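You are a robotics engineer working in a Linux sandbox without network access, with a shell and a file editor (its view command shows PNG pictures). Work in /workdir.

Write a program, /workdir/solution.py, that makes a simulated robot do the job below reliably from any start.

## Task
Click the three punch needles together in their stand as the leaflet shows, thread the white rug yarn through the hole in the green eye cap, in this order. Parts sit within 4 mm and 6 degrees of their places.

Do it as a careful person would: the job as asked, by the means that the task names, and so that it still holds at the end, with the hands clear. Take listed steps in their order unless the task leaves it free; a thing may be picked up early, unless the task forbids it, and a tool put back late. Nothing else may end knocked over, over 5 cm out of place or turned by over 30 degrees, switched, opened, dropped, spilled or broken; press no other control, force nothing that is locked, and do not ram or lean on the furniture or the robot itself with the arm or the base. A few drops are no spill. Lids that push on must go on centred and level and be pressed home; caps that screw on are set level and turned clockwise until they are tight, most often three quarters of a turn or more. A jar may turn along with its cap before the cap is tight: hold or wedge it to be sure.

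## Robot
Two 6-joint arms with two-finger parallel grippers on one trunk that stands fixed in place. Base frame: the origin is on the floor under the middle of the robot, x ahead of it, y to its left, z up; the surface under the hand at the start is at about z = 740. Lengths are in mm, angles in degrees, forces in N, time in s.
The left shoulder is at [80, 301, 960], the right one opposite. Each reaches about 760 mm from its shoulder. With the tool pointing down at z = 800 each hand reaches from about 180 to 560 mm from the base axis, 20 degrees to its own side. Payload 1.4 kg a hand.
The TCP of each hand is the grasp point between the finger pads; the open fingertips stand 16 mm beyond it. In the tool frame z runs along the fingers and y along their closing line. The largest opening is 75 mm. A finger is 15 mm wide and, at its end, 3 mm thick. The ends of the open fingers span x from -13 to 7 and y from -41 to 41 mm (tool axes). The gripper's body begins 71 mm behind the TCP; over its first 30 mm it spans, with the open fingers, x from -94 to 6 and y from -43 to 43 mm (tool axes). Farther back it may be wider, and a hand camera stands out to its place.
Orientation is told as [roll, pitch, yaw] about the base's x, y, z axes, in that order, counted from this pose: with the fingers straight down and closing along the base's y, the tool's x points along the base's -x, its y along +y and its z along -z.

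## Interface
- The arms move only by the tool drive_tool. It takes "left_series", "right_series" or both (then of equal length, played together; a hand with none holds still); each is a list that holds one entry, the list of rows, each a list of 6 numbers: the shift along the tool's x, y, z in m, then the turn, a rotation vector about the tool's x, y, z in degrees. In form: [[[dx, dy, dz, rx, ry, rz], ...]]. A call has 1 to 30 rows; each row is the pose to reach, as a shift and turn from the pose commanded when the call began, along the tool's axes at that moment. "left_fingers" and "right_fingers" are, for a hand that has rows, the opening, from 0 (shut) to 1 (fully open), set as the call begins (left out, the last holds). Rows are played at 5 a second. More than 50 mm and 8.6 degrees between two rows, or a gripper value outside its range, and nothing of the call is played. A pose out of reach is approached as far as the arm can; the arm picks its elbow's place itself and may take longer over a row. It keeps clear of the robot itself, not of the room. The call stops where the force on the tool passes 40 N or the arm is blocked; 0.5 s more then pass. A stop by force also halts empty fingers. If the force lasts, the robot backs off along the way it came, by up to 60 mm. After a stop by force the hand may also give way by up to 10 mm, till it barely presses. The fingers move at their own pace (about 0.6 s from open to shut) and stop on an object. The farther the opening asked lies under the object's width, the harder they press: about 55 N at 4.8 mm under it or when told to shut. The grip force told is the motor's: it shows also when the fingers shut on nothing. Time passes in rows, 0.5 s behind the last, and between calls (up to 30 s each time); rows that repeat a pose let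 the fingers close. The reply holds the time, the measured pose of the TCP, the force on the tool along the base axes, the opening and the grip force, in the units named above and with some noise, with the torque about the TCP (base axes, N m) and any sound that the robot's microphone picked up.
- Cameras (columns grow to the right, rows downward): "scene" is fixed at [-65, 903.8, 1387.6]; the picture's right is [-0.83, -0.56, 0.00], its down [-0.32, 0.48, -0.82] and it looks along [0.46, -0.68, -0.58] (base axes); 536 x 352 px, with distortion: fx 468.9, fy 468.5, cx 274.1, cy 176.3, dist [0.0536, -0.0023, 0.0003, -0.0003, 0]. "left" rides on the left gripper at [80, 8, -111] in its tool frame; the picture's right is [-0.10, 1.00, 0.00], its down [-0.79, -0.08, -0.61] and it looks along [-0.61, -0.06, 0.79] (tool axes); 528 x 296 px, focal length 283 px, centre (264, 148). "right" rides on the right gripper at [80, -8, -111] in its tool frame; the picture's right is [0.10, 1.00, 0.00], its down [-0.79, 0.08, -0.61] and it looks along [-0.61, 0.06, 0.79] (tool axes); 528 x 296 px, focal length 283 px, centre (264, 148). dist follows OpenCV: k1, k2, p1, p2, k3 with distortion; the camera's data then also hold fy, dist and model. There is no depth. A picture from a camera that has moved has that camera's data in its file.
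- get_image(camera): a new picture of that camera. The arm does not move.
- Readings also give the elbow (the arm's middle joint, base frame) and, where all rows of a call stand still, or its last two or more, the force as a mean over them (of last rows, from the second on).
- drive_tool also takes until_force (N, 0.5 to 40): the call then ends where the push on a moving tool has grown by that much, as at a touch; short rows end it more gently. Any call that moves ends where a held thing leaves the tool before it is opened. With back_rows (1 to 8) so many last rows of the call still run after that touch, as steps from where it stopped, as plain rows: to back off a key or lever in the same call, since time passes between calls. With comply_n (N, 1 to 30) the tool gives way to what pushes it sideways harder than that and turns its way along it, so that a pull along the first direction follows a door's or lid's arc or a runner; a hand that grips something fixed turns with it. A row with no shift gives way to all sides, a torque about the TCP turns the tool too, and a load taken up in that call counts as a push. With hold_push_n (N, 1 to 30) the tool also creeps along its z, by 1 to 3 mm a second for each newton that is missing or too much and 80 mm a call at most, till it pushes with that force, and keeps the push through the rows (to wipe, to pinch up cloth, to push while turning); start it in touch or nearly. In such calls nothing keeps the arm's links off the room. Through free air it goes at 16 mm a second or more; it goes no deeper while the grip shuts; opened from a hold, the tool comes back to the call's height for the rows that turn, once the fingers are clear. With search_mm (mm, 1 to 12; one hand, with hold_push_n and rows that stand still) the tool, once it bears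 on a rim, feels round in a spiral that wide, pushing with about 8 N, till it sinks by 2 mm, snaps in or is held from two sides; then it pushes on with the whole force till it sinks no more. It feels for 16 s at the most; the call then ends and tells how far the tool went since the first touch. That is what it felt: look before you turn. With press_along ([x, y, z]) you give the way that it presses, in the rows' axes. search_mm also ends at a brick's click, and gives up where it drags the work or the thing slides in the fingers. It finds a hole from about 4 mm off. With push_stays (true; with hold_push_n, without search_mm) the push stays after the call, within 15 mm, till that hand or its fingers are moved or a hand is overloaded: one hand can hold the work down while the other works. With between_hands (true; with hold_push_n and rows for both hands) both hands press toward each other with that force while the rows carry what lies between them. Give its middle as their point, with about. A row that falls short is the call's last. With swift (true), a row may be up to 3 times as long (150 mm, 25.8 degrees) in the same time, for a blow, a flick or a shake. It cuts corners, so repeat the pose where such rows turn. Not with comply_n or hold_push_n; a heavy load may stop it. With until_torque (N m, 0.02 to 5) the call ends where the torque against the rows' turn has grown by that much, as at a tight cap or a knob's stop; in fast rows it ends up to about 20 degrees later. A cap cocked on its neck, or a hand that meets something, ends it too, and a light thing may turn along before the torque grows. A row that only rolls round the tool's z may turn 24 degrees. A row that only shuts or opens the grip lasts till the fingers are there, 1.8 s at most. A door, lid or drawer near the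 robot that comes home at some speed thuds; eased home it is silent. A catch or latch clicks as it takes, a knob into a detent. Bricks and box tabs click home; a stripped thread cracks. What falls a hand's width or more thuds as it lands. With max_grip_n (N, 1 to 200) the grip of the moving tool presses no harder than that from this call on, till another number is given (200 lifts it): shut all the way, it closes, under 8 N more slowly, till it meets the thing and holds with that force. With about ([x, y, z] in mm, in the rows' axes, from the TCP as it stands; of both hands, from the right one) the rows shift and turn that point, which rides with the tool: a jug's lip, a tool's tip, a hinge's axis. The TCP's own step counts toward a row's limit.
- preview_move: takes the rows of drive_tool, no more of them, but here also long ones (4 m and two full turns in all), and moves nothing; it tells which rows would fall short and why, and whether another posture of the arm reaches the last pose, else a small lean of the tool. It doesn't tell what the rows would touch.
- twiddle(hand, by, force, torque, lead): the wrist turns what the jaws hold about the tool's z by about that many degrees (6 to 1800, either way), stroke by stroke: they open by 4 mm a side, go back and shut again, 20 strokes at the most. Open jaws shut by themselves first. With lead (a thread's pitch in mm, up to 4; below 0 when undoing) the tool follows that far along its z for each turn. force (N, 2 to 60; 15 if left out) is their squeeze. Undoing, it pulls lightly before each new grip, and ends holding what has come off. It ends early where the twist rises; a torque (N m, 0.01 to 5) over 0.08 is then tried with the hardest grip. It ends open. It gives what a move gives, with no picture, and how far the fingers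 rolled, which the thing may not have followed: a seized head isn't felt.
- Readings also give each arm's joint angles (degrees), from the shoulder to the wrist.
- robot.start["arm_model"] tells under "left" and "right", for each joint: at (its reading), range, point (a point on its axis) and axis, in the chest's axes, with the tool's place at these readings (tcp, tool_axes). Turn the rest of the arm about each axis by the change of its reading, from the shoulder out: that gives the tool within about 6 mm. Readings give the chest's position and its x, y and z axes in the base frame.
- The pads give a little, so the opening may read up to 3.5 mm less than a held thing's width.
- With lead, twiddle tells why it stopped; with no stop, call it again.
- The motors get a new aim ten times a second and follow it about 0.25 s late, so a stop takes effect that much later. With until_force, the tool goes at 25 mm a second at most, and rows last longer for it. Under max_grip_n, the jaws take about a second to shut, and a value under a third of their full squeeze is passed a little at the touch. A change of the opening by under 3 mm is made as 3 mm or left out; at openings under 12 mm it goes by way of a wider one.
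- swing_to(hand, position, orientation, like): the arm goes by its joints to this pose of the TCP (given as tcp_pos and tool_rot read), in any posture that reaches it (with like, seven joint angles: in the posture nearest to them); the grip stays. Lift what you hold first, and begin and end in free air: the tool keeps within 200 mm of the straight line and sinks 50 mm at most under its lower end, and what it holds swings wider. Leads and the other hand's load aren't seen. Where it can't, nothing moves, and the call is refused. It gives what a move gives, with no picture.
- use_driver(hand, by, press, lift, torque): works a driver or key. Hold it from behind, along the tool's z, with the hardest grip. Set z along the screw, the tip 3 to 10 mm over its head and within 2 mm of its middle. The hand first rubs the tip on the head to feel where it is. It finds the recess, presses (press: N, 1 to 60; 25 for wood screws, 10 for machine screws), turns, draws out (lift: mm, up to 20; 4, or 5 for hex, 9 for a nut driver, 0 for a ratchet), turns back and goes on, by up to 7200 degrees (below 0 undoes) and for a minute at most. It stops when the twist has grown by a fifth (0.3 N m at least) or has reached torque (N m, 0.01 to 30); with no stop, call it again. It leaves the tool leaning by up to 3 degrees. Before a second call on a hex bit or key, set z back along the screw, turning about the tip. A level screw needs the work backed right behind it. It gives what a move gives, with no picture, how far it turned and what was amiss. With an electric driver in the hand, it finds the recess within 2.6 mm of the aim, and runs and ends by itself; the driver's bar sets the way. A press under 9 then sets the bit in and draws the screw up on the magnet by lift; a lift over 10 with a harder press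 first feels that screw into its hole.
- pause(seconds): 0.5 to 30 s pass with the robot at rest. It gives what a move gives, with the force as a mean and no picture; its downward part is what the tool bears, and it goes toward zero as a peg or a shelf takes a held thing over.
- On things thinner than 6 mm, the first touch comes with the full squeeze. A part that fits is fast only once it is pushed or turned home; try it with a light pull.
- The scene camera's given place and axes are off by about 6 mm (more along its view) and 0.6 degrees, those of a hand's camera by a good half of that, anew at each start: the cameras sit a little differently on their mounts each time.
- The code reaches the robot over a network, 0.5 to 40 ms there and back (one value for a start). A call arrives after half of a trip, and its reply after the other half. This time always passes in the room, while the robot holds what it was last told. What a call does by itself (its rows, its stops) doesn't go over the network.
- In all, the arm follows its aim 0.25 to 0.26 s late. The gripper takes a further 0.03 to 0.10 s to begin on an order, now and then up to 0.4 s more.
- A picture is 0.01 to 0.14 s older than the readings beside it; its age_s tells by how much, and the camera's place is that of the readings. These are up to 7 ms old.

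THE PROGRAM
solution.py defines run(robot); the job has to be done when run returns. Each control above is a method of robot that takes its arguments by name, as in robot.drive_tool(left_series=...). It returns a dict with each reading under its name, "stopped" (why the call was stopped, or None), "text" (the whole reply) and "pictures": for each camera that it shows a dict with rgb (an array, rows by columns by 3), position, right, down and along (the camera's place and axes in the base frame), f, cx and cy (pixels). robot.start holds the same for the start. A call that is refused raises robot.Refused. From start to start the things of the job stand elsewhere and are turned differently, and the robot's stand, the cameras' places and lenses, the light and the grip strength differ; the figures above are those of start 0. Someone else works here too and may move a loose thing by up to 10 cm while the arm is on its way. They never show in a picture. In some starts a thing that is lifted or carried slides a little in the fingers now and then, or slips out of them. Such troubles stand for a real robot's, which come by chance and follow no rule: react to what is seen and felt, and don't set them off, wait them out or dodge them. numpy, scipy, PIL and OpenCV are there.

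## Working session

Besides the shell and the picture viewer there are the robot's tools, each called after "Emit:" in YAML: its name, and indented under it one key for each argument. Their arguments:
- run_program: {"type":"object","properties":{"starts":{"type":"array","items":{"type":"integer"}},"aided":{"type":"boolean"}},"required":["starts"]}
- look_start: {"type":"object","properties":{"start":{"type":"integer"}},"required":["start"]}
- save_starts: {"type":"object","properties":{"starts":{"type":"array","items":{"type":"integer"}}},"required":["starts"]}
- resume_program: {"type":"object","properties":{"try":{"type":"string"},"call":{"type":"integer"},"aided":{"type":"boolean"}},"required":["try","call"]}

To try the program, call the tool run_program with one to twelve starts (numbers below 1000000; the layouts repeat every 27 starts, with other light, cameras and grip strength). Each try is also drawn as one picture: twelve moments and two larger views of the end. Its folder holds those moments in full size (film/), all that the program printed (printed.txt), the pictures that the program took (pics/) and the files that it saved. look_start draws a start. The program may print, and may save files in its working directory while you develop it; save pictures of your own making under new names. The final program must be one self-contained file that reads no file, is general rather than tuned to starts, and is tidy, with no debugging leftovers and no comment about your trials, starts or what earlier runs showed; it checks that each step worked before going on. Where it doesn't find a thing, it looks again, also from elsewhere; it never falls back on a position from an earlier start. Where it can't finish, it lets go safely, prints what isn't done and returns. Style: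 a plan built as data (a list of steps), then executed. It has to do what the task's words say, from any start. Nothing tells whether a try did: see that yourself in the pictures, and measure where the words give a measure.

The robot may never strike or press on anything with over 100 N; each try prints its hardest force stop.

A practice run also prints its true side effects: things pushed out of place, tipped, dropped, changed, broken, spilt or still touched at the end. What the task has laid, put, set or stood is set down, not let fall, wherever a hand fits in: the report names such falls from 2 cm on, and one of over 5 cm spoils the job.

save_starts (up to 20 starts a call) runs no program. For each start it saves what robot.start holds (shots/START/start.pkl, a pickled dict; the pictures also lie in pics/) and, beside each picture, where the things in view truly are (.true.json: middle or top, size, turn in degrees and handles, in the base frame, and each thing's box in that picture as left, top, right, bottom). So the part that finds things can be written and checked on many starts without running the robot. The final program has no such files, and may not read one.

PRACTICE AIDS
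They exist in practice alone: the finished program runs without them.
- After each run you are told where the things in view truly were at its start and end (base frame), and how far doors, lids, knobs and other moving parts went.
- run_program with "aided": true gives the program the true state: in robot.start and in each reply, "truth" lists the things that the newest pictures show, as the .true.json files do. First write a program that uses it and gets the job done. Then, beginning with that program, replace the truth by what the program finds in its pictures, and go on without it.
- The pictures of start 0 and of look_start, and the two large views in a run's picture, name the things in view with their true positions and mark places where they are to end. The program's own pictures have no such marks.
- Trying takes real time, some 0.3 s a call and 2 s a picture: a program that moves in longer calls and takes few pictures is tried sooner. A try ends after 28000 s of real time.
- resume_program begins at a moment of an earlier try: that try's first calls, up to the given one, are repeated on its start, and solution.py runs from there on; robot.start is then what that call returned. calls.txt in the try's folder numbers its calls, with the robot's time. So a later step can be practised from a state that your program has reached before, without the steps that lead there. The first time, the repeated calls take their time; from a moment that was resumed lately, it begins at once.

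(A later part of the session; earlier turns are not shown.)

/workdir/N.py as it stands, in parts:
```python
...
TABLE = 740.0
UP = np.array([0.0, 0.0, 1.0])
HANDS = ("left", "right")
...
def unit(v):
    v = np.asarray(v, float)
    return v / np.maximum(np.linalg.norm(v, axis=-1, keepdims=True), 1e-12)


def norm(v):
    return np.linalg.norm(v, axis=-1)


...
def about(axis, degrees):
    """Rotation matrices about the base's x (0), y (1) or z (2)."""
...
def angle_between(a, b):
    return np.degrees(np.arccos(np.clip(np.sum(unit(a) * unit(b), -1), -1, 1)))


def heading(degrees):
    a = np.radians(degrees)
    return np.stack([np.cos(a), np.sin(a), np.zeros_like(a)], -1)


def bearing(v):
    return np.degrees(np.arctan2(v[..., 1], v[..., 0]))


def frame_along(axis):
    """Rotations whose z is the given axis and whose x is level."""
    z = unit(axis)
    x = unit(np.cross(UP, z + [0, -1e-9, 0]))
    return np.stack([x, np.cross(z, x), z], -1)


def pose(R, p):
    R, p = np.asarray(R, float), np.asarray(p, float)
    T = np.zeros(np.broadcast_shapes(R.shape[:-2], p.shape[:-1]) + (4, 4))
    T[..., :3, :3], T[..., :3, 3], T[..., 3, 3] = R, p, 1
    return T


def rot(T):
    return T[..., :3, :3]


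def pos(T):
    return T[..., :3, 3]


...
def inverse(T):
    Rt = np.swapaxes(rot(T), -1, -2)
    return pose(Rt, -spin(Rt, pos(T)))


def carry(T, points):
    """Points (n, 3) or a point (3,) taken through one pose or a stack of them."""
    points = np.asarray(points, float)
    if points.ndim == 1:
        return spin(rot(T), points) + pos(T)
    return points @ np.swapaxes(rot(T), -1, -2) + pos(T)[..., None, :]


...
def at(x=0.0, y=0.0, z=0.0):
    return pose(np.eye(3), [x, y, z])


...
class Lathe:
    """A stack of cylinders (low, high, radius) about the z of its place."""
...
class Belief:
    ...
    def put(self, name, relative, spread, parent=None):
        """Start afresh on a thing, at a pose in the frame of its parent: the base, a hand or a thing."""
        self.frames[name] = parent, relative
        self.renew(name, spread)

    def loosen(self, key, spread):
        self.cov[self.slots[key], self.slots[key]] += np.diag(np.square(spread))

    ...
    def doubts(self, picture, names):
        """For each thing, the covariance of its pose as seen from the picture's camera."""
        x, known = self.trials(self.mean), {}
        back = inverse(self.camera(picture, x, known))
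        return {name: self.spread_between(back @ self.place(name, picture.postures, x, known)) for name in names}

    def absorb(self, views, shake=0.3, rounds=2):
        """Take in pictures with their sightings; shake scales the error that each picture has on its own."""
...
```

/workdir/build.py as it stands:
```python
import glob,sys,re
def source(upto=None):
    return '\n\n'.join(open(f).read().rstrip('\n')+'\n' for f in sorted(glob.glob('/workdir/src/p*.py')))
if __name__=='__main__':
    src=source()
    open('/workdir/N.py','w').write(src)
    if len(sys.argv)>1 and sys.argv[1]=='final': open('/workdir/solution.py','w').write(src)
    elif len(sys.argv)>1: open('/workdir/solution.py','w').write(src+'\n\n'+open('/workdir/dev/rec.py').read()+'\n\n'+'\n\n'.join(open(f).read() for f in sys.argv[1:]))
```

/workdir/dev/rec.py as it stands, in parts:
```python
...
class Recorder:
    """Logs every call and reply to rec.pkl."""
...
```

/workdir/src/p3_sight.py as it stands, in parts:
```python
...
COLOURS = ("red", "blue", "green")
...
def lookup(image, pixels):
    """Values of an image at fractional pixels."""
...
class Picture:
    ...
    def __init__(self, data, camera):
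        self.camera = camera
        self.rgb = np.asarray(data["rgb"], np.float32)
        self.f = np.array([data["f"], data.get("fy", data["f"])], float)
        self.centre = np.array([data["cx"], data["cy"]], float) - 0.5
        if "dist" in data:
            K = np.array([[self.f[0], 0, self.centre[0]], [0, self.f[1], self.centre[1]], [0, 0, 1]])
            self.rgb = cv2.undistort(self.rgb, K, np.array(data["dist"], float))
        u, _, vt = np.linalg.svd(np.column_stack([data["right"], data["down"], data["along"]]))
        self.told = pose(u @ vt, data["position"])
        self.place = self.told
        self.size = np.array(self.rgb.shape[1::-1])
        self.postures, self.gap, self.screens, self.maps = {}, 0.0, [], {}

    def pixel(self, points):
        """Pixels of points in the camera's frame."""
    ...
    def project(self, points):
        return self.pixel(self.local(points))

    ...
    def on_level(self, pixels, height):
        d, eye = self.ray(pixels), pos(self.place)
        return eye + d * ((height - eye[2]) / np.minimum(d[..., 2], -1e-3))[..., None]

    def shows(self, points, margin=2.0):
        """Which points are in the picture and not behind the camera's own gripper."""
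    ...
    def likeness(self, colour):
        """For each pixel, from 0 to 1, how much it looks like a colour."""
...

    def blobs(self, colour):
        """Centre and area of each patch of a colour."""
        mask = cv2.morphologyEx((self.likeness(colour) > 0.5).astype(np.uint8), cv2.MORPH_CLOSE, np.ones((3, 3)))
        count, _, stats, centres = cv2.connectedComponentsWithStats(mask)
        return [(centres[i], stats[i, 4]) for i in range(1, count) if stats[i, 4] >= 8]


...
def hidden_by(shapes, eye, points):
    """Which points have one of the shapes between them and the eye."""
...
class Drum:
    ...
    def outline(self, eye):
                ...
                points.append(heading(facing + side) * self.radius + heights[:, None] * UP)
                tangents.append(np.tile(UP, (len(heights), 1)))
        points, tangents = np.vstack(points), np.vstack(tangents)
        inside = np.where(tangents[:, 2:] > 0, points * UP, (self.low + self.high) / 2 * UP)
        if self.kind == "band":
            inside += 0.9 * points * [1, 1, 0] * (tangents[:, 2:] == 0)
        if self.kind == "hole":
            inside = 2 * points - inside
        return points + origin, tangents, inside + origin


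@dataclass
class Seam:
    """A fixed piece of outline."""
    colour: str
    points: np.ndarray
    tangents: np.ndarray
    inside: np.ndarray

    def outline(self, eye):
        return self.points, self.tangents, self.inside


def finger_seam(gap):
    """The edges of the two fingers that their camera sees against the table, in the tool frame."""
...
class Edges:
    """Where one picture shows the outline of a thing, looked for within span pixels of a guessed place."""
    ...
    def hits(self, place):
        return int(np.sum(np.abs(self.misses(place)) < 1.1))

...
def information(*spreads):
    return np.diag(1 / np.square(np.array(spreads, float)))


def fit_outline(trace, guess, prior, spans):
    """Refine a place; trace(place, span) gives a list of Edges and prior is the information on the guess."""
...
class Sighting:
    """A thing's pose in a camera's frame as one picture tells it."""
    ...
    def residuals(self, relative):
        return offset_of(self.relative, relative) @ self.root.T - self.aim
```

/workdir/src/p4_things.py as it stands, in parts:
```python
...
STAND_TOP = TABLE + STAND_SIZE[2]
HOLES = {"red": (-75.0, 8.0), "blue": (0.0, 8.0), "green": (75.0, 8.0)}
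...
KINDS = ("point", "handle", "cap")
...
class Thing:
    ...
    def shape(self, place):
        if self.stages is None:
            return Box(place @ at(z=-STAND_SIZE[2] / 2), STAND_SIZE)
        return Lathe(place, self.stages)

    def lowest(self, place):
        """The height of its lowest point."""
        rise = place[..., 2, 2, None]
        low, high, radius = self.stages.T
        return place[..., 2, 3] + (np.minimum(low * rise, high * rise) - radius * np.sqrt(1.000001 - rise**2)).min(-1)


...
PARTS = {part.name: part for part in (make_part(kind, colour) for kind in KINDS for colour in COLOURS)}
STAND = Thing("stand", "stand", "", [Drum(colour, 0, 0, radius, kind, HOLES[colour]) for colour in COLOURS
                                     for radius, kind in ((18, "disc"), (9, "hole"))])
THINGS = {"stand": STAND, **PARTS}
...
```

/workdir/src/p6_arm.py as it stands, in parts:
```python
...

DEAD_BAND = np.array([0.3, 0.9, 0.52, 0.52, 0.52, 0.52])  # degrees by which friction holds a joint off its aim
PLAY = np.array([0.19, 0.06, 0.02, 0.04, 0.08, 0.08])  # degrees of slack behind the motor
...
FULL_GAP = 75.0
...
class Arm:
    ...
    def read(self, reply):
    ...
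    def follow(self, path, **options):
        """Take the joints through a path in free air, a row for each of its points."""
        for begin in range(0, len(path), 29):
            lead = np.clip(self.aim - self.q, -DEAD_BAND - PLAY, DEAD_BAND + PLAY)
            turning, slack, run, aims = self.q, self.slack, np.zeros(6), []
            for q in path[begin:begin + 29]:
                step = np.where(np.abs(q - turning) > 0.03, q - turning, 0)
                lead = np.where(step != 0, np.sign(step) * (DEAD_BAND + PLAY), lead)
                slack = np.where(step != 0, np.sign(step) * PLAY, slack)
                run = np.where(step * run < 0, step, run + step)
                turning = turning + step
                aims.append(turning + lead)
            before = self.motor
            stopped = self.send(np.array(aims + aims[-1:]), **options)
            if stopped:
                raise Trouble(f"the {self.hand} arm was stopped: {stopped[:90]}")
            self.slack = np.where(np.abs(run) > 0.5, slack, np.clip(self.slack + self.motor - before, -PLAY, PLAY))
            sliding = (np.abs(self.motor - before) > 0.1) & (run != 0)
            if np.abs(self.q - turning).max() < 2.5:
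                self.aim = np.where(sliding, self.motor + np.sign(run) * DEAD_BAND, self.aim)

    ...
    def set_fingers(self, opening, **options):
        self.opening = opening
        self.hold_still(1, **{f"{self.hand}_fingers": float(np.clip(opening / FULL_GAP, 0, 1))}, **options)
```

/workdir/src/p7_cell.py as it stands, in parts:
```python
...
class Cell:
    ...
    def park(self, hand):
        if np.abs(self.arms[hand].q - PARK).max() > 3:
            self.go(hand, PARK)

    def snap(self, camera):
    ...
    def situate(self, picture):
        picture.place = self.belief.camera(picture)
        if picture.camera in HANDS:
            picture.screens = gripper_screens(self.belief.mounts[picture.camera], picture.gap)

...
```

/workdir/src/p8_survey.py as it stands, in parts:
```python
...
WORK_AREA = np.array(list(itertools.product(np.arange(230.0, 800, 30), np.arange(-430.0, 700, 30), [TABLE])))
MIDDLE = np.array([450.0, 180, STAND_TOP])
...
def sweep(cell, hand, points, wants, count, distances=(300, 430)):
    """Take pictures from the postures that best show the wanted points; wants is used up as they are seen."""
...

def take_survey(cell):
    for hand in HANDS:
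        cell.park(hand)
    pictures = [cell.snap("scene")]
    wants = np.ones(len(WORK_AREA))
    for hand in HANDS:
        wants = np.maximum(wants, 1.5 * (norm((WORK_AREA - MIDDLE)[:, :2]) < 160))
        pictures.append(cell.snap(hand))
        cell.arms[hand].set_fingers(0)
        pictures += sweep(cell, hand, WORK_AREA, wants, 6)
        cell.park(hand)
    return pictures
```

Emit:
run_program:
  starts: [0,1]

```text
start 0: the program ran to its end; ended at 523 s after 267 calls; force stops 0; side effects: none; picture: runs/010_start0/film.png
truly, at the start (base frame, mm): needle stand middle [514.0, 172.0, 763.0], turned 98.0 degrees; red needle point middle [482.0, 600.0, 748.0], turned 48.0 degrees; blue needle point middle [371.0, 197.0, 748.0], turned 162.0 degrees; green needle point middle [413.0, 464.0, 748.0], turned -56.0 degrees; red needle handle middle [436.0, 133.0, 753.0], turned -32.0 degrees; red eye cap middle [311.0, 30.0, 753.0], turned -177.0 degrees; blue needle handle middle [297.0, 190.0, 753.0], turned -122.0 degrees; blue eye cap middle [423.0, 223.0, 753.0], turned -4.0 degrees; green needle handle middle [354.0, 250.0, 753.0], turned 129.0 degrees; green eye cap middle [253.0, 440.0, 753.0], turned 20.0 degrees; white rug yarn middle [523.0, -133.0, 743.0]; point block middle [481.0, 405.0, 760.0], turned -90.0 degrees; handle rest middle [431.0, -50.0, 750.0], turned -90.0 degrees; needle leaflet middle [709.0, 259.0, 873.0], turned -94.0 degrees; rug wool skein middle [610.0, -134.0, 775.0], turned -60.0 degrees
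truly, at the end (base frame, mm): needle stand middle [514.0, 172.0, 763.0], turned 98.0 degrees; red needle point middle [482.0, 600.0, 748.0], turned 48.0 degrees; blue needle point middle [371.0, 197.0, 748.0], turned 162.0 degrees; green needle point middle [413.0, 464.0, 748.0], turned -56.0 degrees; red needle handle middle [436.0, 133.0, 753.0], turned -32.0 degrees; red eye cap middle [311.0, 30.0, 753.0], turned -177.0 degrees; blue needle handle middle [297.0, 190.0, 753.0], turned -122.0 degrees; blue eye cap middle [423.0, 223.0, 753.0], turned -4.0 degrees; green needle handle middle [354.0, 250.0, 753.0], turned 129.0 degrees; green eye cap middle [253.0, 440.0, 753.0], turned 20.0 degrees; white rug yarn middle [523.0, -133.0, 743.0]; needle leaflet middle [709.0, 259.0, 873.0], turned -94.0 degrees; point block middle [481.0, 405.0, 760.0], turned -90.0 degrees; handle rest middle [431.0, -50.0, 750.0], turned -90.0 degrees; rug wool skein middle [610.0, -134.0, 775.0], turned -60.0 degrees

start 1: the program ran to its end; ended at 522 s after 267 calls; force stops 0; side effects: none; picture: runs/010_start1/film.png
truly, at the start (base frame, mm): needle stand middle [450.0, 218.0, 763.0], turned -7.0 degrees; red needle point middle [506.0, 464.0, 748.0], turned 131.0 degrees; blue needle point middle [653.0, 502.0, 748.0], turned 6.0 degrees; green needle point middle [425.0, 331.0, 748.0], turned 66.0 degrees; red needle handle middle [442.0, -5.0, 753.0], turned -88.0 degrees; red eye cap middle [371.0, 445.0, 753.0], turned -154.0 degrees; blue needle handle middle [707.0, 165.0, 753.0], turned 87.0 degrees; blue eye cap middle [675.0, 244.0, 753.0], turned -30.0 degrees; green needle handle middle [431.0, 66.0, 753.0], turned -24.0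 degrees; green eye cap middle [417.0, 433.0, 753.0], turned 177.0 degrees; white rug yarn middle [657.0, -64.0, 742.0]; handle rest middle [531.0, 0.0, 750.0], turned -90.0 degrees
truly, at the end (base frame, mm): needle stand middle [450.0, 218.0, 763.0], turned -7.0 degrees; red needle point middle [506.0, 464.0, 748.0], turned 131.0 degrees; blue needle point middle [653.0, 502.0, 748.0], turned 6.0 degrees; green needle point middle [425.0, 331.0, 748.0], turned 66.0 degrees; red needle handle middle [442.0, -5.0, 753.0], turned -88.0 degrees; red eye cap middle [371.0, 445.0, 753.0], turned -154.0 degrees; blue needle handle middle [707.0, 165.0, 753.0], turned 87.0 degrees; blue eye cap middle [675.0, 244.0, 753.0], turned -30.0 degrees; green needle handle middle [431.0, 66.0, 753.0], turned -24.0 degrees; green eye cap middle [417.0, 433.0, 753.0], turned 177.0 degrees; white rug yarn middle [657.0, -64.0, 742.0]; handle rest middle [531.0, 0.0, 750.0], turned -90.0 degrees; point block middle [614.0, 413.0, 760.0], turned -94.0 degrees; rug wool skein middle [756.0, -65.0, 775.0], turned -73.0 degrees; needle leaflet middle [861.0, 275.0, 873.0], turned -97.0 degrees
```

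```bash
cd /workdir && cat runs/010_start*/log.txt | sed 's/  */ /g'
```

```text
0 fast sd [0.11 0.22 0.24 0.29 0.13 0.22 1.09 0.83 1.11 0.16 0.26 0.15] mean [-0.08 -0.09 0.12 -0.2 0.01 0.03 0.5 0.44 0.02] over [0.07 0.09 0.19 0.22 0.08 0.19]
0 slow sd [0.06 0.16 0.2 0.21 0.15 0.25 1.04 0.8 1.34 0.16 0.06 0.08] mean [-0.09 -0.16 0.32 -0.4 0.04 0.01 0.34 0.63 -0.45] over [0.04 0.05 0.11 0.09 0.12 0.19]
0 dither sd [0.05 0.09 0.23 0.14 0.1 0.12 0.8 0.31 0.89 0.08 0.17 0.17] mean [-0.13 -0.21 0.35 -0.38 0.07 -0. 0.29 0.99 -0.27] over [ 0. -0.01 0. 0.05 0.02 0.07]
0 dither1 sd [0.07 0.07 0.17 0.15 0.12 0.12 0.48 0.39 0.64 0.11 0.06 0.06] mean [-0.1 -0.22 0.38 -0.41 0.1 0.01 0.22 0.92 -0.34] over [ 0. 0.01 0.04 0.03 -0.05 -0.05]
0 descend sd [0.14 0.17 0.25 0.23 0.11 0.14 0.79 1.01 1.18 0.06 0.09 0.04] mean [-0.01 -0.11 0.46 -0.27 0.11 -0.19 -1.15 0.73 -1.24] over [ 0.09 0. -0. -0. 0.08 0.06]
1 fast sd [0.12 0.17 0.18 0.28 0.2 0.21 1.16 1.06 1.55 0.08 0.08 0.13] mean [ 0.03 -0.16 -0.05 0.17 0.07 -0.03 -0.01 -0.03 1.12] over [0.05 0.09 0.02 0.13 0.15 0.18]
1 slow sd [0.07 0.15 0.2 0.21 0.13 0.15 0.74 0.74 1.44 0.08 0.08 0.11] mean [ 0.02 -0.12 0.13 -0.08 0.02 -0.02 -0.34 -0.02 0.33] over [-0.01 0.07 -0.06 -0.02 0.01 0.07]
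1 dither sd [0.07 0.16 0.18 0.14 0.14 0.09 0.66 0.58 1.25 0.08 0.23 0.06] mean [ 0.06 -0.11 0.1 -0.08 0.04 -0.09 -0.22 -0.28 0.44] over [-0.01 0.03 0.03 0.02 -0.05 0.01]
1 dither1 sd [0.07 0.18 0.21 0.21 0.07 0.09 0.74 0.61 1.02 0.07 0.12 0.07] mean [ 0.09 -0.17 0.09 -0.06 0.05 -0.04 -0.22 -0.54 0.87] over [-0.02 -0.07 0.03 -0.03 0.01 -0.01]
1 descend sd [0.14 0.13 0.2 0.26 0.22 0.21 0.59 1. 0.61 0.03 0.06 0.05] mean [ 0.17 -0.07 0.09 0.17 0.02 -0.14 -1.31 -0.93 -0.52] over [0.11 0. 0. 0. 0.14 0.19]
0 fast sd [0.08 0.19 0.17 0.18 0.1 0.19 0.55 0.7 0.92 0.08 0.06 0.09] mean [-0.11 0.12 -0.13 0.16 0.09 -0.13 0.02 1.06 -0.2 ] over [ 0.04 -0.06 -0.05 0.08 0.05 0.13]
0 slow sd [0.11 0.14 0.22 0.27 0.17 0.13 1.06 0.79 0.69 0.09 0.06 0.06] mean [-0.09 0.08 -0.37 0.32 0.16 -0.08 0.68 0.97 0.96] over [ 0.06 -0.04 0.01 -0.06 0.07 0.11]
0 dither sd [0.07 0.08 0.12 0.18 0.09 0.11 0.43 0.43 0.59 0.12 0.17 0.06] mean [-0.15 0.05 -0.37 0.42 0.37 -0.14 0.56 2.09 1.15] over [-0.01 0.01 0.03 -0.02 -0. 0.05]
0 dither1 sd [0.05 0.11 0.12 0.12 0.08 0.11 0.36 0.4 0.51 0.22 0.26 0.09] mean [-0.09 0.09 -0.34 0.45 0.48 -0.14 0.12 2.07 0.71] over [-0.01 -0.03 -0.02 -0.02 0. 0.02]
0 descend sd [0.13 0.09 0.22 0.18 0.21 0.11 0.49 1.19 0.8 0.28 0.14 0.22] mean [ 0.06 0.34 -0.47 0.7 0.17 -0.24 -1. 0.47 -0.02] over [ 0.05 0. 0. -0. 0.15 -0. ]
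1 fast sd [0.09 0.13 0.26 0.26 0.22 0.16 1.05 0.76 1.13 0.1 0.09 0.1 ] mean [ 0.03 0.04 -0.15 0.31 -0.05 -0.1 -0.29 -0.23 -0.16] over [ 0.06 -0.01 -0.02 0.06 0.19 0.12]
1 slow sd [0.11 0.12 0.17 0.24 0.17 0.12 0.73 0.74 1.08 0.08 0.12 0.11] mean [ 0.06 0.01 -0.23 0.23 0.02 -0.15 0.49 -0.39 0.74] over [0.04 0.08 0.09 0.14 0.06 0.08]
1 dither sd [0.06 0.1 0.07 0.11 0.13 0.1 0.42 0.38 0.92 0.1 0.26 0.09] mean [ 0.06 0.03 -0.11 0.24 -0.05 -0.17 -0.31 -0.44 -0.13] over [ 0.02 -0.03 -0.01 0.03 0.04 0.03]
1 dither1 sd [0.04 0.08 0.14 0.16 0.06 0.1 0.77 0.33 0.89 0.07 0.12 0.07] mean [ 0.07 0.02 -0.2 0.26 -0.07 -0.18 0.11 -0.66 0.42] over [ 0.01 -0.03 -0.03 -0.05 -0.02 0.01]
1 descend sd [0.16 0.08 0.21 0.26 0.19 0.13 0.63 1.42 0.85 0.03 0.1 0.06] mean [ 0.08 0.12 -0.35 0.63 -0.07 -0.07 -0.46 -0.74 -0.35] over [ 0.13 -0. -0. -0. 0.15 0.07]
```

```bash
cd /workdir
python3 - <<'E'
s=open('src/p6_arm.py').read()
s=s.replace("[0.3, 0.9, 0.52, 0.52, 0.52, 0.52]","[0.25, 0.85, 0.48, 0.46, 0.39, 0.39]")
s=s.replace('''                self.aim = np.where(sliding, self.motor + np.sign(run) * DEAD_BAND, self.aim)''','''                off = self.motor + np.sign(run) * DEAD_BAND - self.aim
                self.aim += sliding * (off - 0.6 * np.clip(off, -0.3, 0.3))''')
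open('src/p6_arm.py','w').write(s)
s=open('src/p7_cell.py').read()
s+='''
    def sight(self, picture, name, doubt, shapes):
        """Look for a thing's outline in a picture near where it is believed to be."""
        thing, guess = THINGS[name], self.belief.place(name, picture.postures)
        distance = norm(picture.local(pos(guess)))
        width = np.clip(2 + 2.5 * math.sqrt(np.trace(doubt[:3, :3]) / 2) * picture.f[0] / distance, 3, 8)
        floor = np.diag(np.square([0.7, 0.7, 0.7, 0.7, 0.7, 0.7]))
        place, (edges,) = fit_outline(lambda place, span: [thing.trace(picture, place, span, shapes)], guess,
                                      np.linalg.inv(3 * doubt + floor), (width, max(width / 2, 2.5), 2))
        return Sighting(edges, place)

    def sightings(self, picture, names=None):
        """What a picture confirms of the known things, and which it should show but does not."""
        known = self.known()
        places = {name: self.belief.place(name, picture.postures) for name in known}
        names = [name for name in names or known
                 if picture.shows(carry(places[name], THINGS[name].middles()), -15).any()
                 and norm(picture.local(pos(places[name]))) < 650]
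        found, missed = {}, []
        for name, doubt in self.belief.doubts(picture, names).items():
            shapes = [THINGS[other].shape(places[other]) for other in known if other != name]
            sighting = self.sight(picture, name, doubt, shapes + self.furniture.get("point block", []))
            r = sighting.residuals(inverse(picture.place) @ places[name])
            surprise = r @ np.linalg.solve(sighting.root @ doubt @ sighting.root.T + np.eye(6), r)
            if sighting.hits >= max(10, 0.45 * sighting.looked) and surprise < 40:
                found[name] = sighting
            elif sighting.looked >= 20:
                missed.append(name)
        return found, missed

    def look(self, hand):
        """Take a picture and learn from it; it keeps the names of what it found and missed."""
        picture = self.snap(hand)
        picture.found, picture.missed = self.sightings(picture)
        self.belief.absorb([(picture, picture.found)])
        return picture
'''
open('src/p7_cell.py','w').write(s)
s=open('src/p4_things.py').read()
s=s.replace('''    def lowest(self, place):''','''    def middles(self):
        return np.array([(*drum.at, (drum.low + drum.high) / 2) for drum in self.drums])

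    def trace(self, picture, place, span, shapes=()):
        own = [] if self.stages is None else [Lathe(place, self.stages + [0.4, -0.4, -0.8])]
        return Edges(picture, place, self.drums, span, [*shapes, *own])

    def lowest(self, place):''')
open('src/p4_things.py','w').write(s)
s=open('src/p3_sight.py').read()
s=s.replace('''        return points + origin, tangents, inside + origin

''','''        return points + origin, tangents, inside + origin

    def patches(self):
        """Middles of small patches of the surface, and their normals times their areas."""
        ring = heading(np.arange(0, 360, 90 if self.kind == "rod" else 30))
        count = max(1, round((self.high - self.low) / 4))
        heights = self.low + (np.arange(count) + 0.5) * (self.high - self.low) / count
        points = [ring * self.radius * (0.3 if self.kind == "rod" else 1) + z * UP for z in heights]
        areas = [ring * 2 * np.pi * self.radius * (self.high - self.low) / count / len(ring)] * count
        for (z, sign), share in itertools.product(((self.high, 1), (self.low, -1)), (0.5, 0.87)):
            if self.kind == "solid":
                points.append(ring * self.radius * share + z * UP)
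                areas.append(np.tile(sign * UP * np.pi * self.radius**2 / 2 / len(ring), (len(ring), 1)))
        return np.vstack(points), np.vstack(areas)

''',1)
s=s.replace("        self.postures, self.gap, self.screens, self.maps = {}, 0.0, [], {}\n","        self.postures, self.gap, self.screens, self.maps = {}, 0.0, [], {}\n        self.found, self.missed = {}, []\n")
s=s.replace('''    def blobs(self, colour):''','''    def sample(self, colour, points):
        return lookup(self.likeness(colour), self.project(points))

    def blobs(self, colour):''')
open('src/p3_sight.py','w').write(s)
s=open('src/p8_survey.py').read()
s=s[:s.index('def take_survey')]+'''def fit_mount(pictures, guess):
    """Where a camera sits on its gripper, from the outline of the fingers."""
    told = [picture.place for picture in pictures]
    for picture in pictures:
        picture.place, picture.screens = np.eye(4), []
    seams = {round(picture.gap): finger_seam(picture.gap) for picture in pictures}

    def trace(place, span):
        return [Edges(picture, place, [seams[round(picture.gap)]], span) for picture in pictures]

    tool, _ = fit_outline(trace, inverse(guess), information(3, 3, 4, 0.4, 0.4, 0.4) * len(pictures) / 2,
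                          (14, 10, 6, 4, 2.5, 2))
    for picture, place in zip(pictures, told):
        picture.place = place
    return inverse(tool)


def spot_stand(picture):
    """The stand's sighting in a picture that shows all three rings, however far off the camera's place is."""
    rings, eye, best = [], pos(picture.place), None
    for colour in COLOURS:
        spots = [(picture.on_level(centre, STAND_TOP), area) for centre, area in picture.blobs(colour)]
        rings.append([spot for spot, area in spots if 300 < true_area(picture, spot, area) < 1500])
    for red, blue, green in itertools.product(*rings):
        if abs(norm(green - red) - 150) < 35 and norm((red + green) / 2 - blue) < 12:
            middle = eye + (blue - eye) * 150 / norm(green - red)
            guess = pose(about(2, bearing(green - red)), middle) @ at(y=-HOLES["blue"][1])
            place, (edges,) = fit_outline(lambda place, span: [STAND.trace(picture, place, span)], guess,
                                          information(10, 10, 15, 5, 5, 5), (6, 5, 3, 2))
            sighting = Sighting(edges, place)
            if sighting.hits > max(70, 0.6 * sighting.looked) and (best is None or sighting.hits > best.hits):
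                best = sighting
    return best


def true_area(picture, spot, pixels):
    """The area square to the line of sight of so many pixels at a spot."""
    local = picture.local(spot)
    return pixels * local[2] ** 3 / norm(local) / picture.f[0] ** 2


def level(place, height):
    """The upright pose nearest to a place, at a height."""
    return pose(about(2, bearing(rot(place)[:, 0])), [*pos(place)[:2], height])


def resting_poses(part):
    """The ways a part may lie on the table or stand in the point block, about the base's z."""
    tilts = {"point": (90, 76, 106), "handle": (93, 82, 103), "cap": (90, 135)}[part.kind]
    axes = [heading(h) * math.sin(math.radians(t)) + UP * math.cos(math.radians(t))
            for t in tilts for h in range(0, 360, 12 if part.kind != "cap" else 30)]
    poses = pose(frame_along(np.array(axes)), np.zeros(3))
    poses[:, 2, 3] = TABLE - part.lowest(poses)
    upright = {"point": [at(z=BLOCK_SIZE[2] + TABLE + 7)], "cap": [at(z=TABLE + 6.5)], "handle": []}[part.kind]
    return np.array([*upright, *poses])


def colour_match(part, places, pictures):
    """For each place, the matching less the mismatching area of the part's colours, and the area in view."""
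    gain, area, views = np.zeros(len(places)), np.zeros(len(places)), 1e-9
    for picture in pictures:
        weight = min(1, 350 / norm(picture.local(pos(places[0])))) ** 2
        views += weight
        for drum in part.drums:
            points, areas = drum.patches()
            points, areas = carry(places, points), areas @ np.swapaxes(rot(places), -1, -2)
            facing = np.maximum(np.sum(areas * unit(pos(picture.place) - points), -1), 0) * weight
            facing *= picture.shows(points[0].mean(0))
            gain += np.sum(facing * (picture.sample(drum.colour, points) - (0.2 if drum.colour == "grey" else 0.4)), -1)
            area += facing.sum(-1)
    return gain / views, area / views


def best_pose(part, picture, pixel, pictures, rng):
    """The resting pose of a part behind a pixel that best explains the colours, with its gain and area."""
    places = resting_poses(part)
    places[:, :3, 3] = picture.on_level(np.tile(pixel, (len(places), 1)), places[:, 2, 3])
    gain, area = colour_match(part, places, pictures)
    if part.kind == "cap":
        gain[1:] -= 40
    results = []
    for k in np.argsort(-gain)[:1 if part.kind == "cap" else 3]:
        place = places[k]
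        for size in (1, 0.6, 0.35):
            jitter = rng.normal(size=(30, 3)) * size * (np.arange(30) > 0)[:, None]
            trials = pose(about(2, 6 * jitter[:, 2]) @ rot(place), pos(place) + jitter * [2.5, 2.5, 0])
            gains, areas = colour_match(part, trials, pictures)
            place = trials[gains.argmax()]
        results.append((gains.max() - 40 * (part.kind == "cap" and k > 0), areas[gains.argmax()], place))
    return max(results, key=lambda result: result[0])


def spot_parts(cell, pictures, names):
    """Search the pictures for loose parts; gives the place of each that is found."""
    taken = [name for name in cell.known() if name not in names]
    shapes = [THINGS[name].shape(cell.place(name)) for name in taken] + cell.furniture.get("point block", [])
    found = {}
    for colour in {PARTS[name].colour for name in names}:
        own = [THINGS[name].shape(cell.place(name)) for name in taken if THINGS[name].colour in (colour, "")]
        blobs = [(area, picture, centre) for picture in pictures for centre, area in picture.blobs(colour)]
        tried, offers = [], []
        for area, picture, centre in sorted(blobs, key=lambda blob: -blob[0]):
            spots = picture.on_level(np.tile(centre, (3, 1)), TABLE + np.array([9.0, 20, 47]))
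            if (not 90 < true_area(picture, spots[0], area) < 900 or norm(spots[0] - pos(picture.place)) > 750
                    or any(norm(spots - spot).min() < 9 for spot in tried) or any(s.distance(spots).min() < 3 for s in own)):
                continue
            views = [[view for view in pictures if view.shows(spot, 6)
                      and not hidden_by(shapes, pos(view.place), spot[None])[0]] for spot in spots]
            around = np.array([(0, 0, 0), *(4 * heading(np.arange(0, 360, 60)))])
            support = [np.mean([view.sample(colour, spot + around).max() for view in seen] or [0])
                       for spot, seen in zip(spots, views)]
            if max(support) < 0.55:
                continue
            k = int(np.argmax(np.array(support) - [0, 0.05, 0.1]))
            tried.append(spots[k])
            near = sorted(views[k], key=lambda view: norm(view.local(spots[k])))[:5]
            fits = {kind: best_pose(PARTS[f"{colour} {kind}"], picture, centre, near, cell.rng) for kind in KINDS}
            for kind, (gain, seen_area, guess) in fits.items():
                if f"{colour} {kind}" in names and gain > 0.75 * max(fit[0] for fit in fits.values()) and gain > 0.12 * seen_area:
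                    place, share = refine_part(PARTS[f"{colour} {kind}"], guess, near, shapes)
                    offers.append((share + gain / seen_area, f"{colour} {kind}", place, share))
        for _, name, place, share in sorted(offers, key=lambda offer: -offer[0]):
            apart = all(norm(pos(place) - pos(other)) > 10 for other in found.values())
            if name not in found and share > 0.45 and apart:
                found[name] = place
    return found


def refine_part(part, guess, pictures, shapes):
    """Fit a part's outline in several pictures; gives its place and the share of its outline that is seen."""
    place, traced = fit_outline(lambda place, span: [part.trace(view, place, span, shapes) for view in pictures],
                                guess, information(3, 3, 3, 5, 5, 1), (4, 3, 2))
    return place, sum(edges.hits(place) for edges in traced) / max(20, sum(edges.looked for edges in traced))


def resting(part, place, tolerance=3.0):
    """A place set onto the table where it nearly lies flat there, with the spread of its errors."""
    axis = rot(place)[:, 2]
    tilt = 0 if part.kind == "cap" else {"point": 90, "handle": 92.5}[part.kind]
    if abs(angle_between(axis, UP) - tilt) < (12 if part.kind == "cap" else 5):
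        flat = pose(frame_along(heading(bearing(axis)) * math.sin(math.radians(tilt)) + UP * math.cos(math.radians(tilt))),
                    [*pos(place)[:2], TABLE + {"point": 8, "handle": 13, "cap": 6.5}[part.kind]])
        if abs(flat[2, 3] - place[2, 3]) < tolerance:
            return flat, (3, 3, 0.3, 0.3, 0.3, 0.01) if part.kind == "cap" else (3, 0.3, 3, 0.7, 4, 0.01)
    return pose(frame_along(axis), pos(place)), (3, 3, 3, 4, 4, 0.01)


def calibrate(cell, pictures):
    """Find the stand and the parts in the survey's pictures, and with them the errors of the arms."""
    belief = cell.belief
    fresh = belief.mean.copy(), belief.cov.copy()
    views = [(picture, {"stand": sighting}) for picture in pictures if (sighting := spot_stand(picture))]
    stand = level(views[0][0].place @ views[0][1]["stand"].relative, STAND_TOP)
    belief.put("stand", stand, (60, 60, 0.2, 0.1, 0.1, 15))
    belief.absorb(views, 1.5, 6)
    for _ in range(2):
        for picture in pictures:
            cell.situate(picture)
        for name, place in spot_parts(cell, pictures, list(PARTS)).items():
            belief.put(name, *resting(PARTS[name], place, 5))
        views = [(picture, cell.sightings(picture)[0]) for picture in pictures]
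        size = len(fresh[0])
        belief.mean[:size], belief.cov[:size, :], belief.cov[:, :size] = fresh[0], 0, 0
        belief.cov[:size, :size] = fresh[1]
        belief.put("stand", level(cell.place("stand"), STAND_TOP), (20, 20, 0.2, 0.1, 0.1, 5))
        for name in set(cell.known()) & set(PARTS):
            belief.loosen(name, np.where(np.diag(belief.cov)[belief.slots[name]] > 4, 8, 0))
        belief.absorb(views, 1.2, 6)
    return views


def take_survey(cell):
    for hand in HANDS:
        cell.park(hand)
    x, y, _ = WORK_AREA.T
    wants = np.where((x < 740) & (y > -320) & (y < 640), 1, 0.3)
    pictures = []
    for hand in HANDS:
        wants = np.maximum(wants, 1.5 * (norm((WORK_AREA - MIDDLE)[:, :2]) < 160))
        for opening, count in ((FULL_GAP, 2), (0, 5 if hand == "left" else 4)):
            cell.arms[hand].set_fingers(opening)
            pictures += sweep(cell, hand, WORK_AREA, wants, count)
        cell.park(hand)
    return pictures
'''
open('src/p8_survey.py','w').write(s)
s=open('src/p4_things.py').read()
s=s.replace('HOLES =','BLOCK_SIZE = np.array([160.0, 48.0, 40.0])\nHOLES =',1)
open('src/p4_things.py','w').write(s)
E
cat > dev/survey.py <<'E'
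def run(robot):
    robot=Recorder(robot);cell=Cell(robot)
    pics=take_survey(cell)
    for p in pics: p.rgb=p.rgb.astype(np.uint8)
    pickle.dump([p.__dict__ for p in pics],open('survey.pkl','wb'))
E
python3 build.py dev/survey.py
```

```text
(no output)
```

Emit:
run_program:
  starts: [0,1,3,7,12,16,20,23]

```text
start 0: the program ran to its end; ended at 88 s after 36 calls; force stops 0; side effects: none; picture: runs/011_start0/film.png
truly, at the start (base frame, mm): needle stand middle [514.0, 172.0, 763.0], turned 98.0 degrees; red needle point middle [482.0, 600.0, 748.0], turned 48.0 degrees; blue needle point middle [371.0, 197.0, 748.0], turned 162.0 degrees; green needle point middle [413.0, 464.0, 748.0], turned -56.0 degrees; red needle handle middle [436.0, 133.0, 753.0], turned -32.0 degrees; red eye cap middle [311.0, 30.0, 753.0], turned -177.0 degrees; blue needle handle middle [297.0, 190.0, 753.0], turned -122.0 degrees; blue eye cap middle [423.0, 223.0, 753.0], turned -4.0 degrees; green needle handle middle [354.0, 250.0, 753.0], turned 129.0 degrees; green eye cap middle [253.0, 440.0, 753.0], turned 20.0 degrees; white rug yarn middle [523.0, -133.0, 743.0]; point block middle [481.0, 405.0, 760.0], turned -90.0 degrees; handle rest middle [431.0, -50.0, 750.0], turned -90.0 degrees; needle leaflet middle [709.0, 259.0, 873.0], turned -94.0 degrees; rug wool skein middle [610.0, -134.0, 775.0], turned -60.0 degrees
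truly, at the end (base frame, mm): needle stand middle [514.0, 172.0, 763.0], turned 98.0 degrees; red needle point middle [482.0, 600.0, 748.0], turned 48.0 degrees; green needle point middle [413.0, 464.0, 748.0], turned -56.0 degrees; red eye cap middle [311.0, 30.0, 753.0], turned -177.0 degrees; blue needle handle middle [297.0, 190.0, 753.0], turned -122.0 degrees; blue eye cap middle [423.0, 223.0, 753.0], turned -4.0 degrees; green needle handle middle [354.0, 250.0, 753.0], turned 129.0 degrees; green eye cap middle [253.0, 440.0, 753.0], turned 20.0 degrees; white rug yarn middle [523.0, -133.0, 743.0]; point block middle [481.0, 405.0, 760.0], turned -90.0 degrees

start 1: the program ran to its end; ended at 87 s after 36 calls; force stops 0; side effects: none; picture: runs/011_start1/film.png
truly, at the start (base frame, mm): needle stand middle [450.0, 218.0, 763.0], turned -7.0 degrees; red needle point middle [506.0, 464.0, 748.0], turned 131.0 degrees; blue needle point middle [653.0, 502.0, 748.0], turned 6.0 degrees; green needle point middle [425.0, 331.0, 748.0], turned 66.0 degrees; red needle handle middle [442.0, -5.0, 753.0], turned -88.0 degrees; red eye cap middle [371.0, 445.0, 753.0], turned -154.0 degrees; blue needle handle middle [707.0, 165.0, 753.0], turned 87.0 degrees; blue eye cap middle [675.0, 244.0, 753.0], turned -30.0 degrees; green needle handle middle [431.0, 66.0, 753.0], turned -24.0 degrees; green eye cap middle [417.0, 433.0, 753.0], turned 177.0 degrees; white rug yarn middle [657.0, -64.0, 742.0]; handle rest middle [531.0, 0.0, 750.0], turned -90.0 degrees
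truly, at the end (base frame, mm): needle stand middle [450.0, 218.0, 763.0], turned -7.0 degrees; red needle point middle [506.0, 464.0, 748.0], turned 131.0 degrees; blue needle point middle [653.0, 502.0, 748.0], turned 6.0 degrees; green needle point middle [425.0, 331.0, 748.0], turned 66.0 degrees; red needle handle middle [442.0, -5.0, 753.0], turned -88.0 degrees; red eye cap middle [371.0, 445.0, 753.0], turned -154.0 degrees; blue needle handle middle [707.0, 165.0, 753.0], turned 87.0 degrees; blue eye cap middle [675.0, 244.0, 753.0], turned -30.0 degrees; green needle handle middle [431.0, 66.0, 753.0], turned -24.0 degrees; green eye cap middle [417.0, 433.0, 753.0], turned 177.0 degrees; white rug yarn middle [657.0, -64.0, 742.0]

start 3: the program ran to its end; ended at 88 s after 36 calls; force stops 0; side effects: none; picture: runs/011_start3/film.png
truly, at the start (base frame, mm): needle stand middle [359.0, 187.0, 763.0], turned -53.0 degrees; red needle point middle [449.0, 394.0, 748.0], turned 77.0 degrees; blue needle point middle [399.0, 370.0, 748.0], turned 42.0 degrees; green needle point middle [611.0, 508.0, 748.0], turned -13.0 degrees; red needle handle middle [465.0, 24.0, 753.0], turned 9.0 degrees; red eye cap middle [530.0, 190.0, 753.0], turned 33.0 degrees; blue needle handle middle [444.0, -206.0, 753.0], turned -64.0 degrees; blue eye cap middle [366.0, 513.0, 753.0], turned 180.0 degrees; green needle handle middle [527.0, 60.0, 753.0], turned 72.0 degrees; green eye cap middle [504.0, 530.0, 753.0], turned 125.0 degrees; white rug yarn middle [628.0, -162.0, 760.0]; handle rest middle [408.0, -58.0, 750.0], turned -99.0 degrees; point block middle [531.0, 405.0, 760.0], turned -90.0 degrees
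truly, at the end (base frame, mm): needle stand middle [359.0, 187.0, 763.0], turned -53.0 degrees; red needle point middle [449.0, 394.0, 748.0], turned 77.0 degrees; blue needle point middle [399.0, 370.0, 748.0], turned 42.0 degrees; green needle point middle [611.0, 508.0, 748.0], turned -13.0 degrees; red needle handle middle [465.0, 24.0, 753.0], turned 9.0 degrees; red eye cap middle [530.0, 190.0, 753.0], turned 33.0 degrees; blue needle handle middle [444.0, -206.0, 753.0], turned -64.0 degrees; blue eye cap middle [366.0, 513.0, 753.0], turned 180.0 degrees; green needle handle middle [527.0, 60.0, 753.0], turned 72.0 degrees; green eye cap middle [504.0, 530.0, 753.0], turned 125.0 degrees; white rug yarn middle [628.0, -162.0, 760.0]; point block middle [531.0, 405.0, 760.0], turned -90.0 degrees

start 7: the program ran to its end; ended at 87 s after 36 calls; force stops 0; side effects: none; picture: runs/011_start7/film.png
truly, at the start (base frame, mm): needle stand middle [491.0, 80.0, 763.0], turned -92.0 degrees; red needle point middle [390.0, 322.0, 748.0], turned -175.0 degrees; blue needle point middle [364.0, 70.0, 748.0], turned 77.0 degrees; green needle point middle [517.0, 316.0, 775.0], turned 168.0 degrees; red needle handle middle [585.0, 125.0, 753.0], turned 40.0 degrees; red eye cap middle [595.0, 395.0, 753.0], turned 56.0 degrees; blue needle handle middle [403.0, 149.0, 753.0], turned -8.0 degrees; blue eye cap middle [563.0, 275.0, 753.0], turned -54.0 degrees; green needle handle middle [601.0, 1.0, 753.0], turned 0.0 degrees; green eye cap middle [699.0, 345.0, 753.0], turned -122.0 degrees; white rug yarn middle [592.0, -223.0, 742.0]; point block middle [490.0, 338.0, 760.0], turned -90.0 degrees; handle rest middle [481.0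, -150.0, 750.0], turned -90.0 degrees
truly, at the end (base frame, mm): needle stand middle [491.0, 80.0, 763.0], turned -92.0 degrees; red needle point middle [390.0, 322.0, 748.0], turned -175.0 degrees; blue needle point middle [364.0, 70.0, 748.0], turned 77.0 degrees; green needle point middle [517.0, 316.0, 775.0], turned 168.0 degrees; red needle handle middle [585.0, 125.0, 753.0], turned 40.0 degrees; red eye cap middle [595.0, 395.0, 753.0], turned 56.0 degrees; blue needle handle middle [403.0, 149.0, 753.0], turned -8.0 degrees; blue eye cap middle [563.0, 275.0, 753.0], turned -54.0 degrees; green needle handle middle [601.0, 1.0, 753.0], turned 0.0 degrees; green eye cap middle [699.0, 345.0, 753.0], turned -122.0 degrees; white rug yarn middle [592.0, -223.0, 742.0]; point block middle [490.0, 338.0, 760.0], turned -90.0 degrees

start 12: the program ran to its end; ended at 89 s after 36 calls; force stops 0; side effects: none; picture: runs/011_start12/film.png
truly, at the start (base frame, mm): needle stand middle [456.0, 236.0, 763.0], turned -87.0 degrees; red needle point middle [328.0, 576.0, 752.0], turned -3.0 degrees; blue needle point middle [346.0, 595.0, 748.0], turned 87.0 degrees; green needle point middle [574.0, 233.0, 748.0], turned 15.0 degrees; red needle handle middle [537.0, 96.0, 753.0], turned -177.0 degrees; red eye cap middle [342.0, 381.0, 753.0], turned 115.0 degrees; blue needle handle middle [391.0, 71.0, 753.0], turned 42.0 degrees; blue eye cap middle [254.0, 166.0, 753.0], turned -17.0 degrees; green needle handle middle [377.0, 145.0, 753.0], turned 54.0 degrees; green eye cap middle [585.0, 168.0, 753.0], turned 75.0 degrees; white rug yarn middle [545.0, -72.0, 742.0]; handle rest middle [452.0, 5.0, 750.0], turned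 -87.0 degrees; point block middle [481.0, 455.0, 760.0], turned -90.0 degrees; needle leaflet middle [723.0, 310.0, 873.0], turned -87.0 degrees
truly, at the end (base frame, mm): needle stand middle [456.0, 236.0, 763.0], turned -87.0 degrees; red needle point middle [328.0, 576.0, 752.0], turned -3.0 degrees; blue needle point middle [346.0, 595.0, 748.0], turned 87.0 degrees; green needle point middle [574.0, 233.0, 748.0], turned 15.0 degrees; red needle handle middle [537.0, 96.0, 753.0], turned -177.0 degrees; red eye cap middle [342.0, 381.0, 753.0], turned 115.0 degrees; blue eye cap middle [254.0, 166.0, 753.0], turned -17.0 degrees; green eye cap middle [585.0, 168.0, 753.0], turned 75.0 degrees; white rug yarn middle [545.0, -72.0, 742.0]; point block middle [481.0, 455.0, 760.0], turned -90.0 degrees

start 16: the program ran to its end; ended at 87 s after 36 calls; force stops 0; side effects: none; picture: runs/011_start16/film.png
truly, at the start (base frame, mm): needle stand middle [494.0, 86.0, 763.0], turned -84.0 degrees; red needle point middle [350.0, 238.0, 748.0], turned 110.0 degrees; blue needle point middle [452.0, 345.0, 748.0], turned -146.0 degrees; green needle point middle [448.0, 241.0, 748.0], turned 134.0 degrees; red needle handle middle [452.0, -236.0, 759.0], turned 177.0 degrees; red eye cap middle [655.0, 38.0, 753.0], turned 109.0 degrees; blue needle handle middle [451.0, -122.0, 759.0], turned 156.0 degrees; blue eye cap middle [417.0, 415.0, 753.0], turned 31.0 degrees; green needle handle middle [368.0, 153.0, 753.0], turned 127.0 degrees; green eye cap middle [712.0, 451.0, 753.0], turned -7.0 degrees; white rug yarn middle [579.0, -307.0, 755.0]; point block middle [531.0, 305.0, 760.0], turned -90.0 degrees; handle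 rest middle [501.0, -158.0, 750.0], turned -96.0 degrees
truly, at the end (base frame, mm): needle stand middle [494.0, 86.0, 763.0], turned -84.0 degrees; red needle point middle [350.0, 238.0, 748.0], turned 110.0 degrees; blue needle point middle [452.0, 345.0, 748.0], turned -146.0 degrees; green needle point middle [448.0, 241.0, 748.0], turned 134.0 degrees; red needle handle middle [452.0, -236.0, 759.0], turned 177.0 degrees; red eye cap middle [655.0, 38.0, 753.0], turned 109.0 degrees; blue needle handle middle [451.0, -122.0, 759.0], turned 156.0 degrees; blue eye cap middle [417.0, 415.0, 753.0], turned 31.0 degrees; green needle handle middle [368.0, 153.0, 753.0], turned 127.0 degrees; green eye cap middle [712.0, 451.0, 753.0], turned -7.0 degrees; white rug yarn middle [579.0, -307.0, 755.0]; point block middle [531.0, 305.0, 760.0], turned -90.0 degrees

start 20: the program ran to its end; ended at 87 s after 36 calls; force stops 0; side effects: none; picture: runs/011_start20/film.png
truly, at the start (base frame, mm): needle stand middle [398.0, 307.0, 763.0], turned 17.0 degrees; red needle point middle [497.0, 487.0, 765.0], turned -90.0 degrees; blue needle point middle [571.0, 163.0, 748.0], turned 156.0 degrees; green needle point middle [392.0, 567.0, 748.0], turned -107.0 degrees; red needle handle middle [502.0, 118.0, 758.0], turned 10.0 degrees; red eye cap middle [613.0, 435.0, 753.0], turned 131.0 degrees; blue needle handle middle [401.0, -64.0, 753.0], turned -56.0 degrees; blue eye cap middle [416.0, 500.0, 753.0], turned -141.0 degrees; green needle handle middle [408.0, 69.0, 759.0], turned 121.0 degrees; green eye cap middle [681.0, 152.0, 753.0], turned 117.0 degrees; white rug yarn middle [588.0, -42.0, 744.0]; handle rest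 middle [474.0, 23.0, 750.0], turned -92.0 degrees; rug wool skein middle [623.0, -24.0, 777.0], turned -141.0 degrees; point block middle [531.0, 505.0, 760.0], turned -90.0 degrees
truly, at the end (base frame, mm): needle stand middle [398.0, 307.0, 763.0], turned 17.0 degrees; red needle point middle [497.0, 487.0, 765.0], turned -90.0 degrees; blue needle point middle [571.0, 163.0, 748.0], turned 156.0 degrees; green needle point middle [392.0, 567.0, 748.0], turned -107.0 degrees; red needle handle middle [502.0, 118.0, 758.0], turned 10.0 degrees; red eye cap middle [613.0, 435.0, 753.0], turned 131.0 degrees; blue eye cap middle [416.0, 500.0, 753.0], turned -141.0 degrees; green needle handle middle [408.0, 69.0, 759.0], turned 121.0 degrees; green eye cap middle [681.0, 152.0, 753.0], turned 117.0 degrees; white rug yarn middle [588.0, -42.0, 744.0]; point block middle [531.0, 505.0, 760.0], turned -90.0 degrees

start 23: the program ran to its end; ended at 88 s after 36 calls; force stops 0; side effects: none; picture: runs/011_start23/film.png
truly, at the start (base frame, mm): needle stand middle [461.0, 169.0, 763.0], turned -179.0 degrees; red needle point middle [707.0, 236.0, 748.0], turned -49.0 degrees; blue needle point middle [433.0, 384.0, 748.0], turned -106.0 degrees; green needle point middle [559.0, 271.0, 748.0], turned -9.0 degrees; red needle handle middle [410.0, 26.0, 759.0], turned 161.0 degrees; red eye cap middle [517.0, 484.0, 753.0], turned -145.0 degrees; blue needle handle middle [639.0, 307.0, 753.0], turned 80.0 degrees; blue eye cap middle [649.0, 604.0, 753.0], turned 5.0 degrees; green needle handle middle [420.0, 306.0, 753.0], turned 177.0 degrees; green eye cap middle [637.0, 97.0, 753.0], turned -104.0 degrees; white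 rug yarn middle [622.0, -133.0, 743.0]; handle rest middle [462.0, 5.0, 750.0], turned -122.0 degrees; point block middle [581.0, 455.0, 760.0], turned -90.0 degrees; rug wool skein middle [648.0, -60.0, 777.0], turned -24.0 degrees
truly, at the end (base frame, mm): needle stand middle [461.0, 169.0, 763.0], turned -179.0 degrees; red needle point middle [707.0, 236.0, 748.0], turned -49.0 degrees; blue needle point middle [433.0, 384.0, 748.0], turned -106.0 degrees; green needle point middle [559.0, 271.0, 748.0], turned -9.0 degrees; red needle handle middle [410.0, 26.0, 759.0], turned 161.0 degrees; red eye cap middle [517.0, 484.0, 753.0], turned -145.0 degrees; blue needle handle middle [639.0, 307.0, 753.0], turned 80.0 degrees; blue eye cap middle [649.0, 604.0, 753.0], turned 5.0 degrees; green needle handle middle [420.0, 306.0, 753.0], turned 177.0 degrees; green eye cap middle [637.0, 97.0, 753.0], turned -104.0 degrees; white rug yarn middle [622.0, -133.0, 743.0]
```

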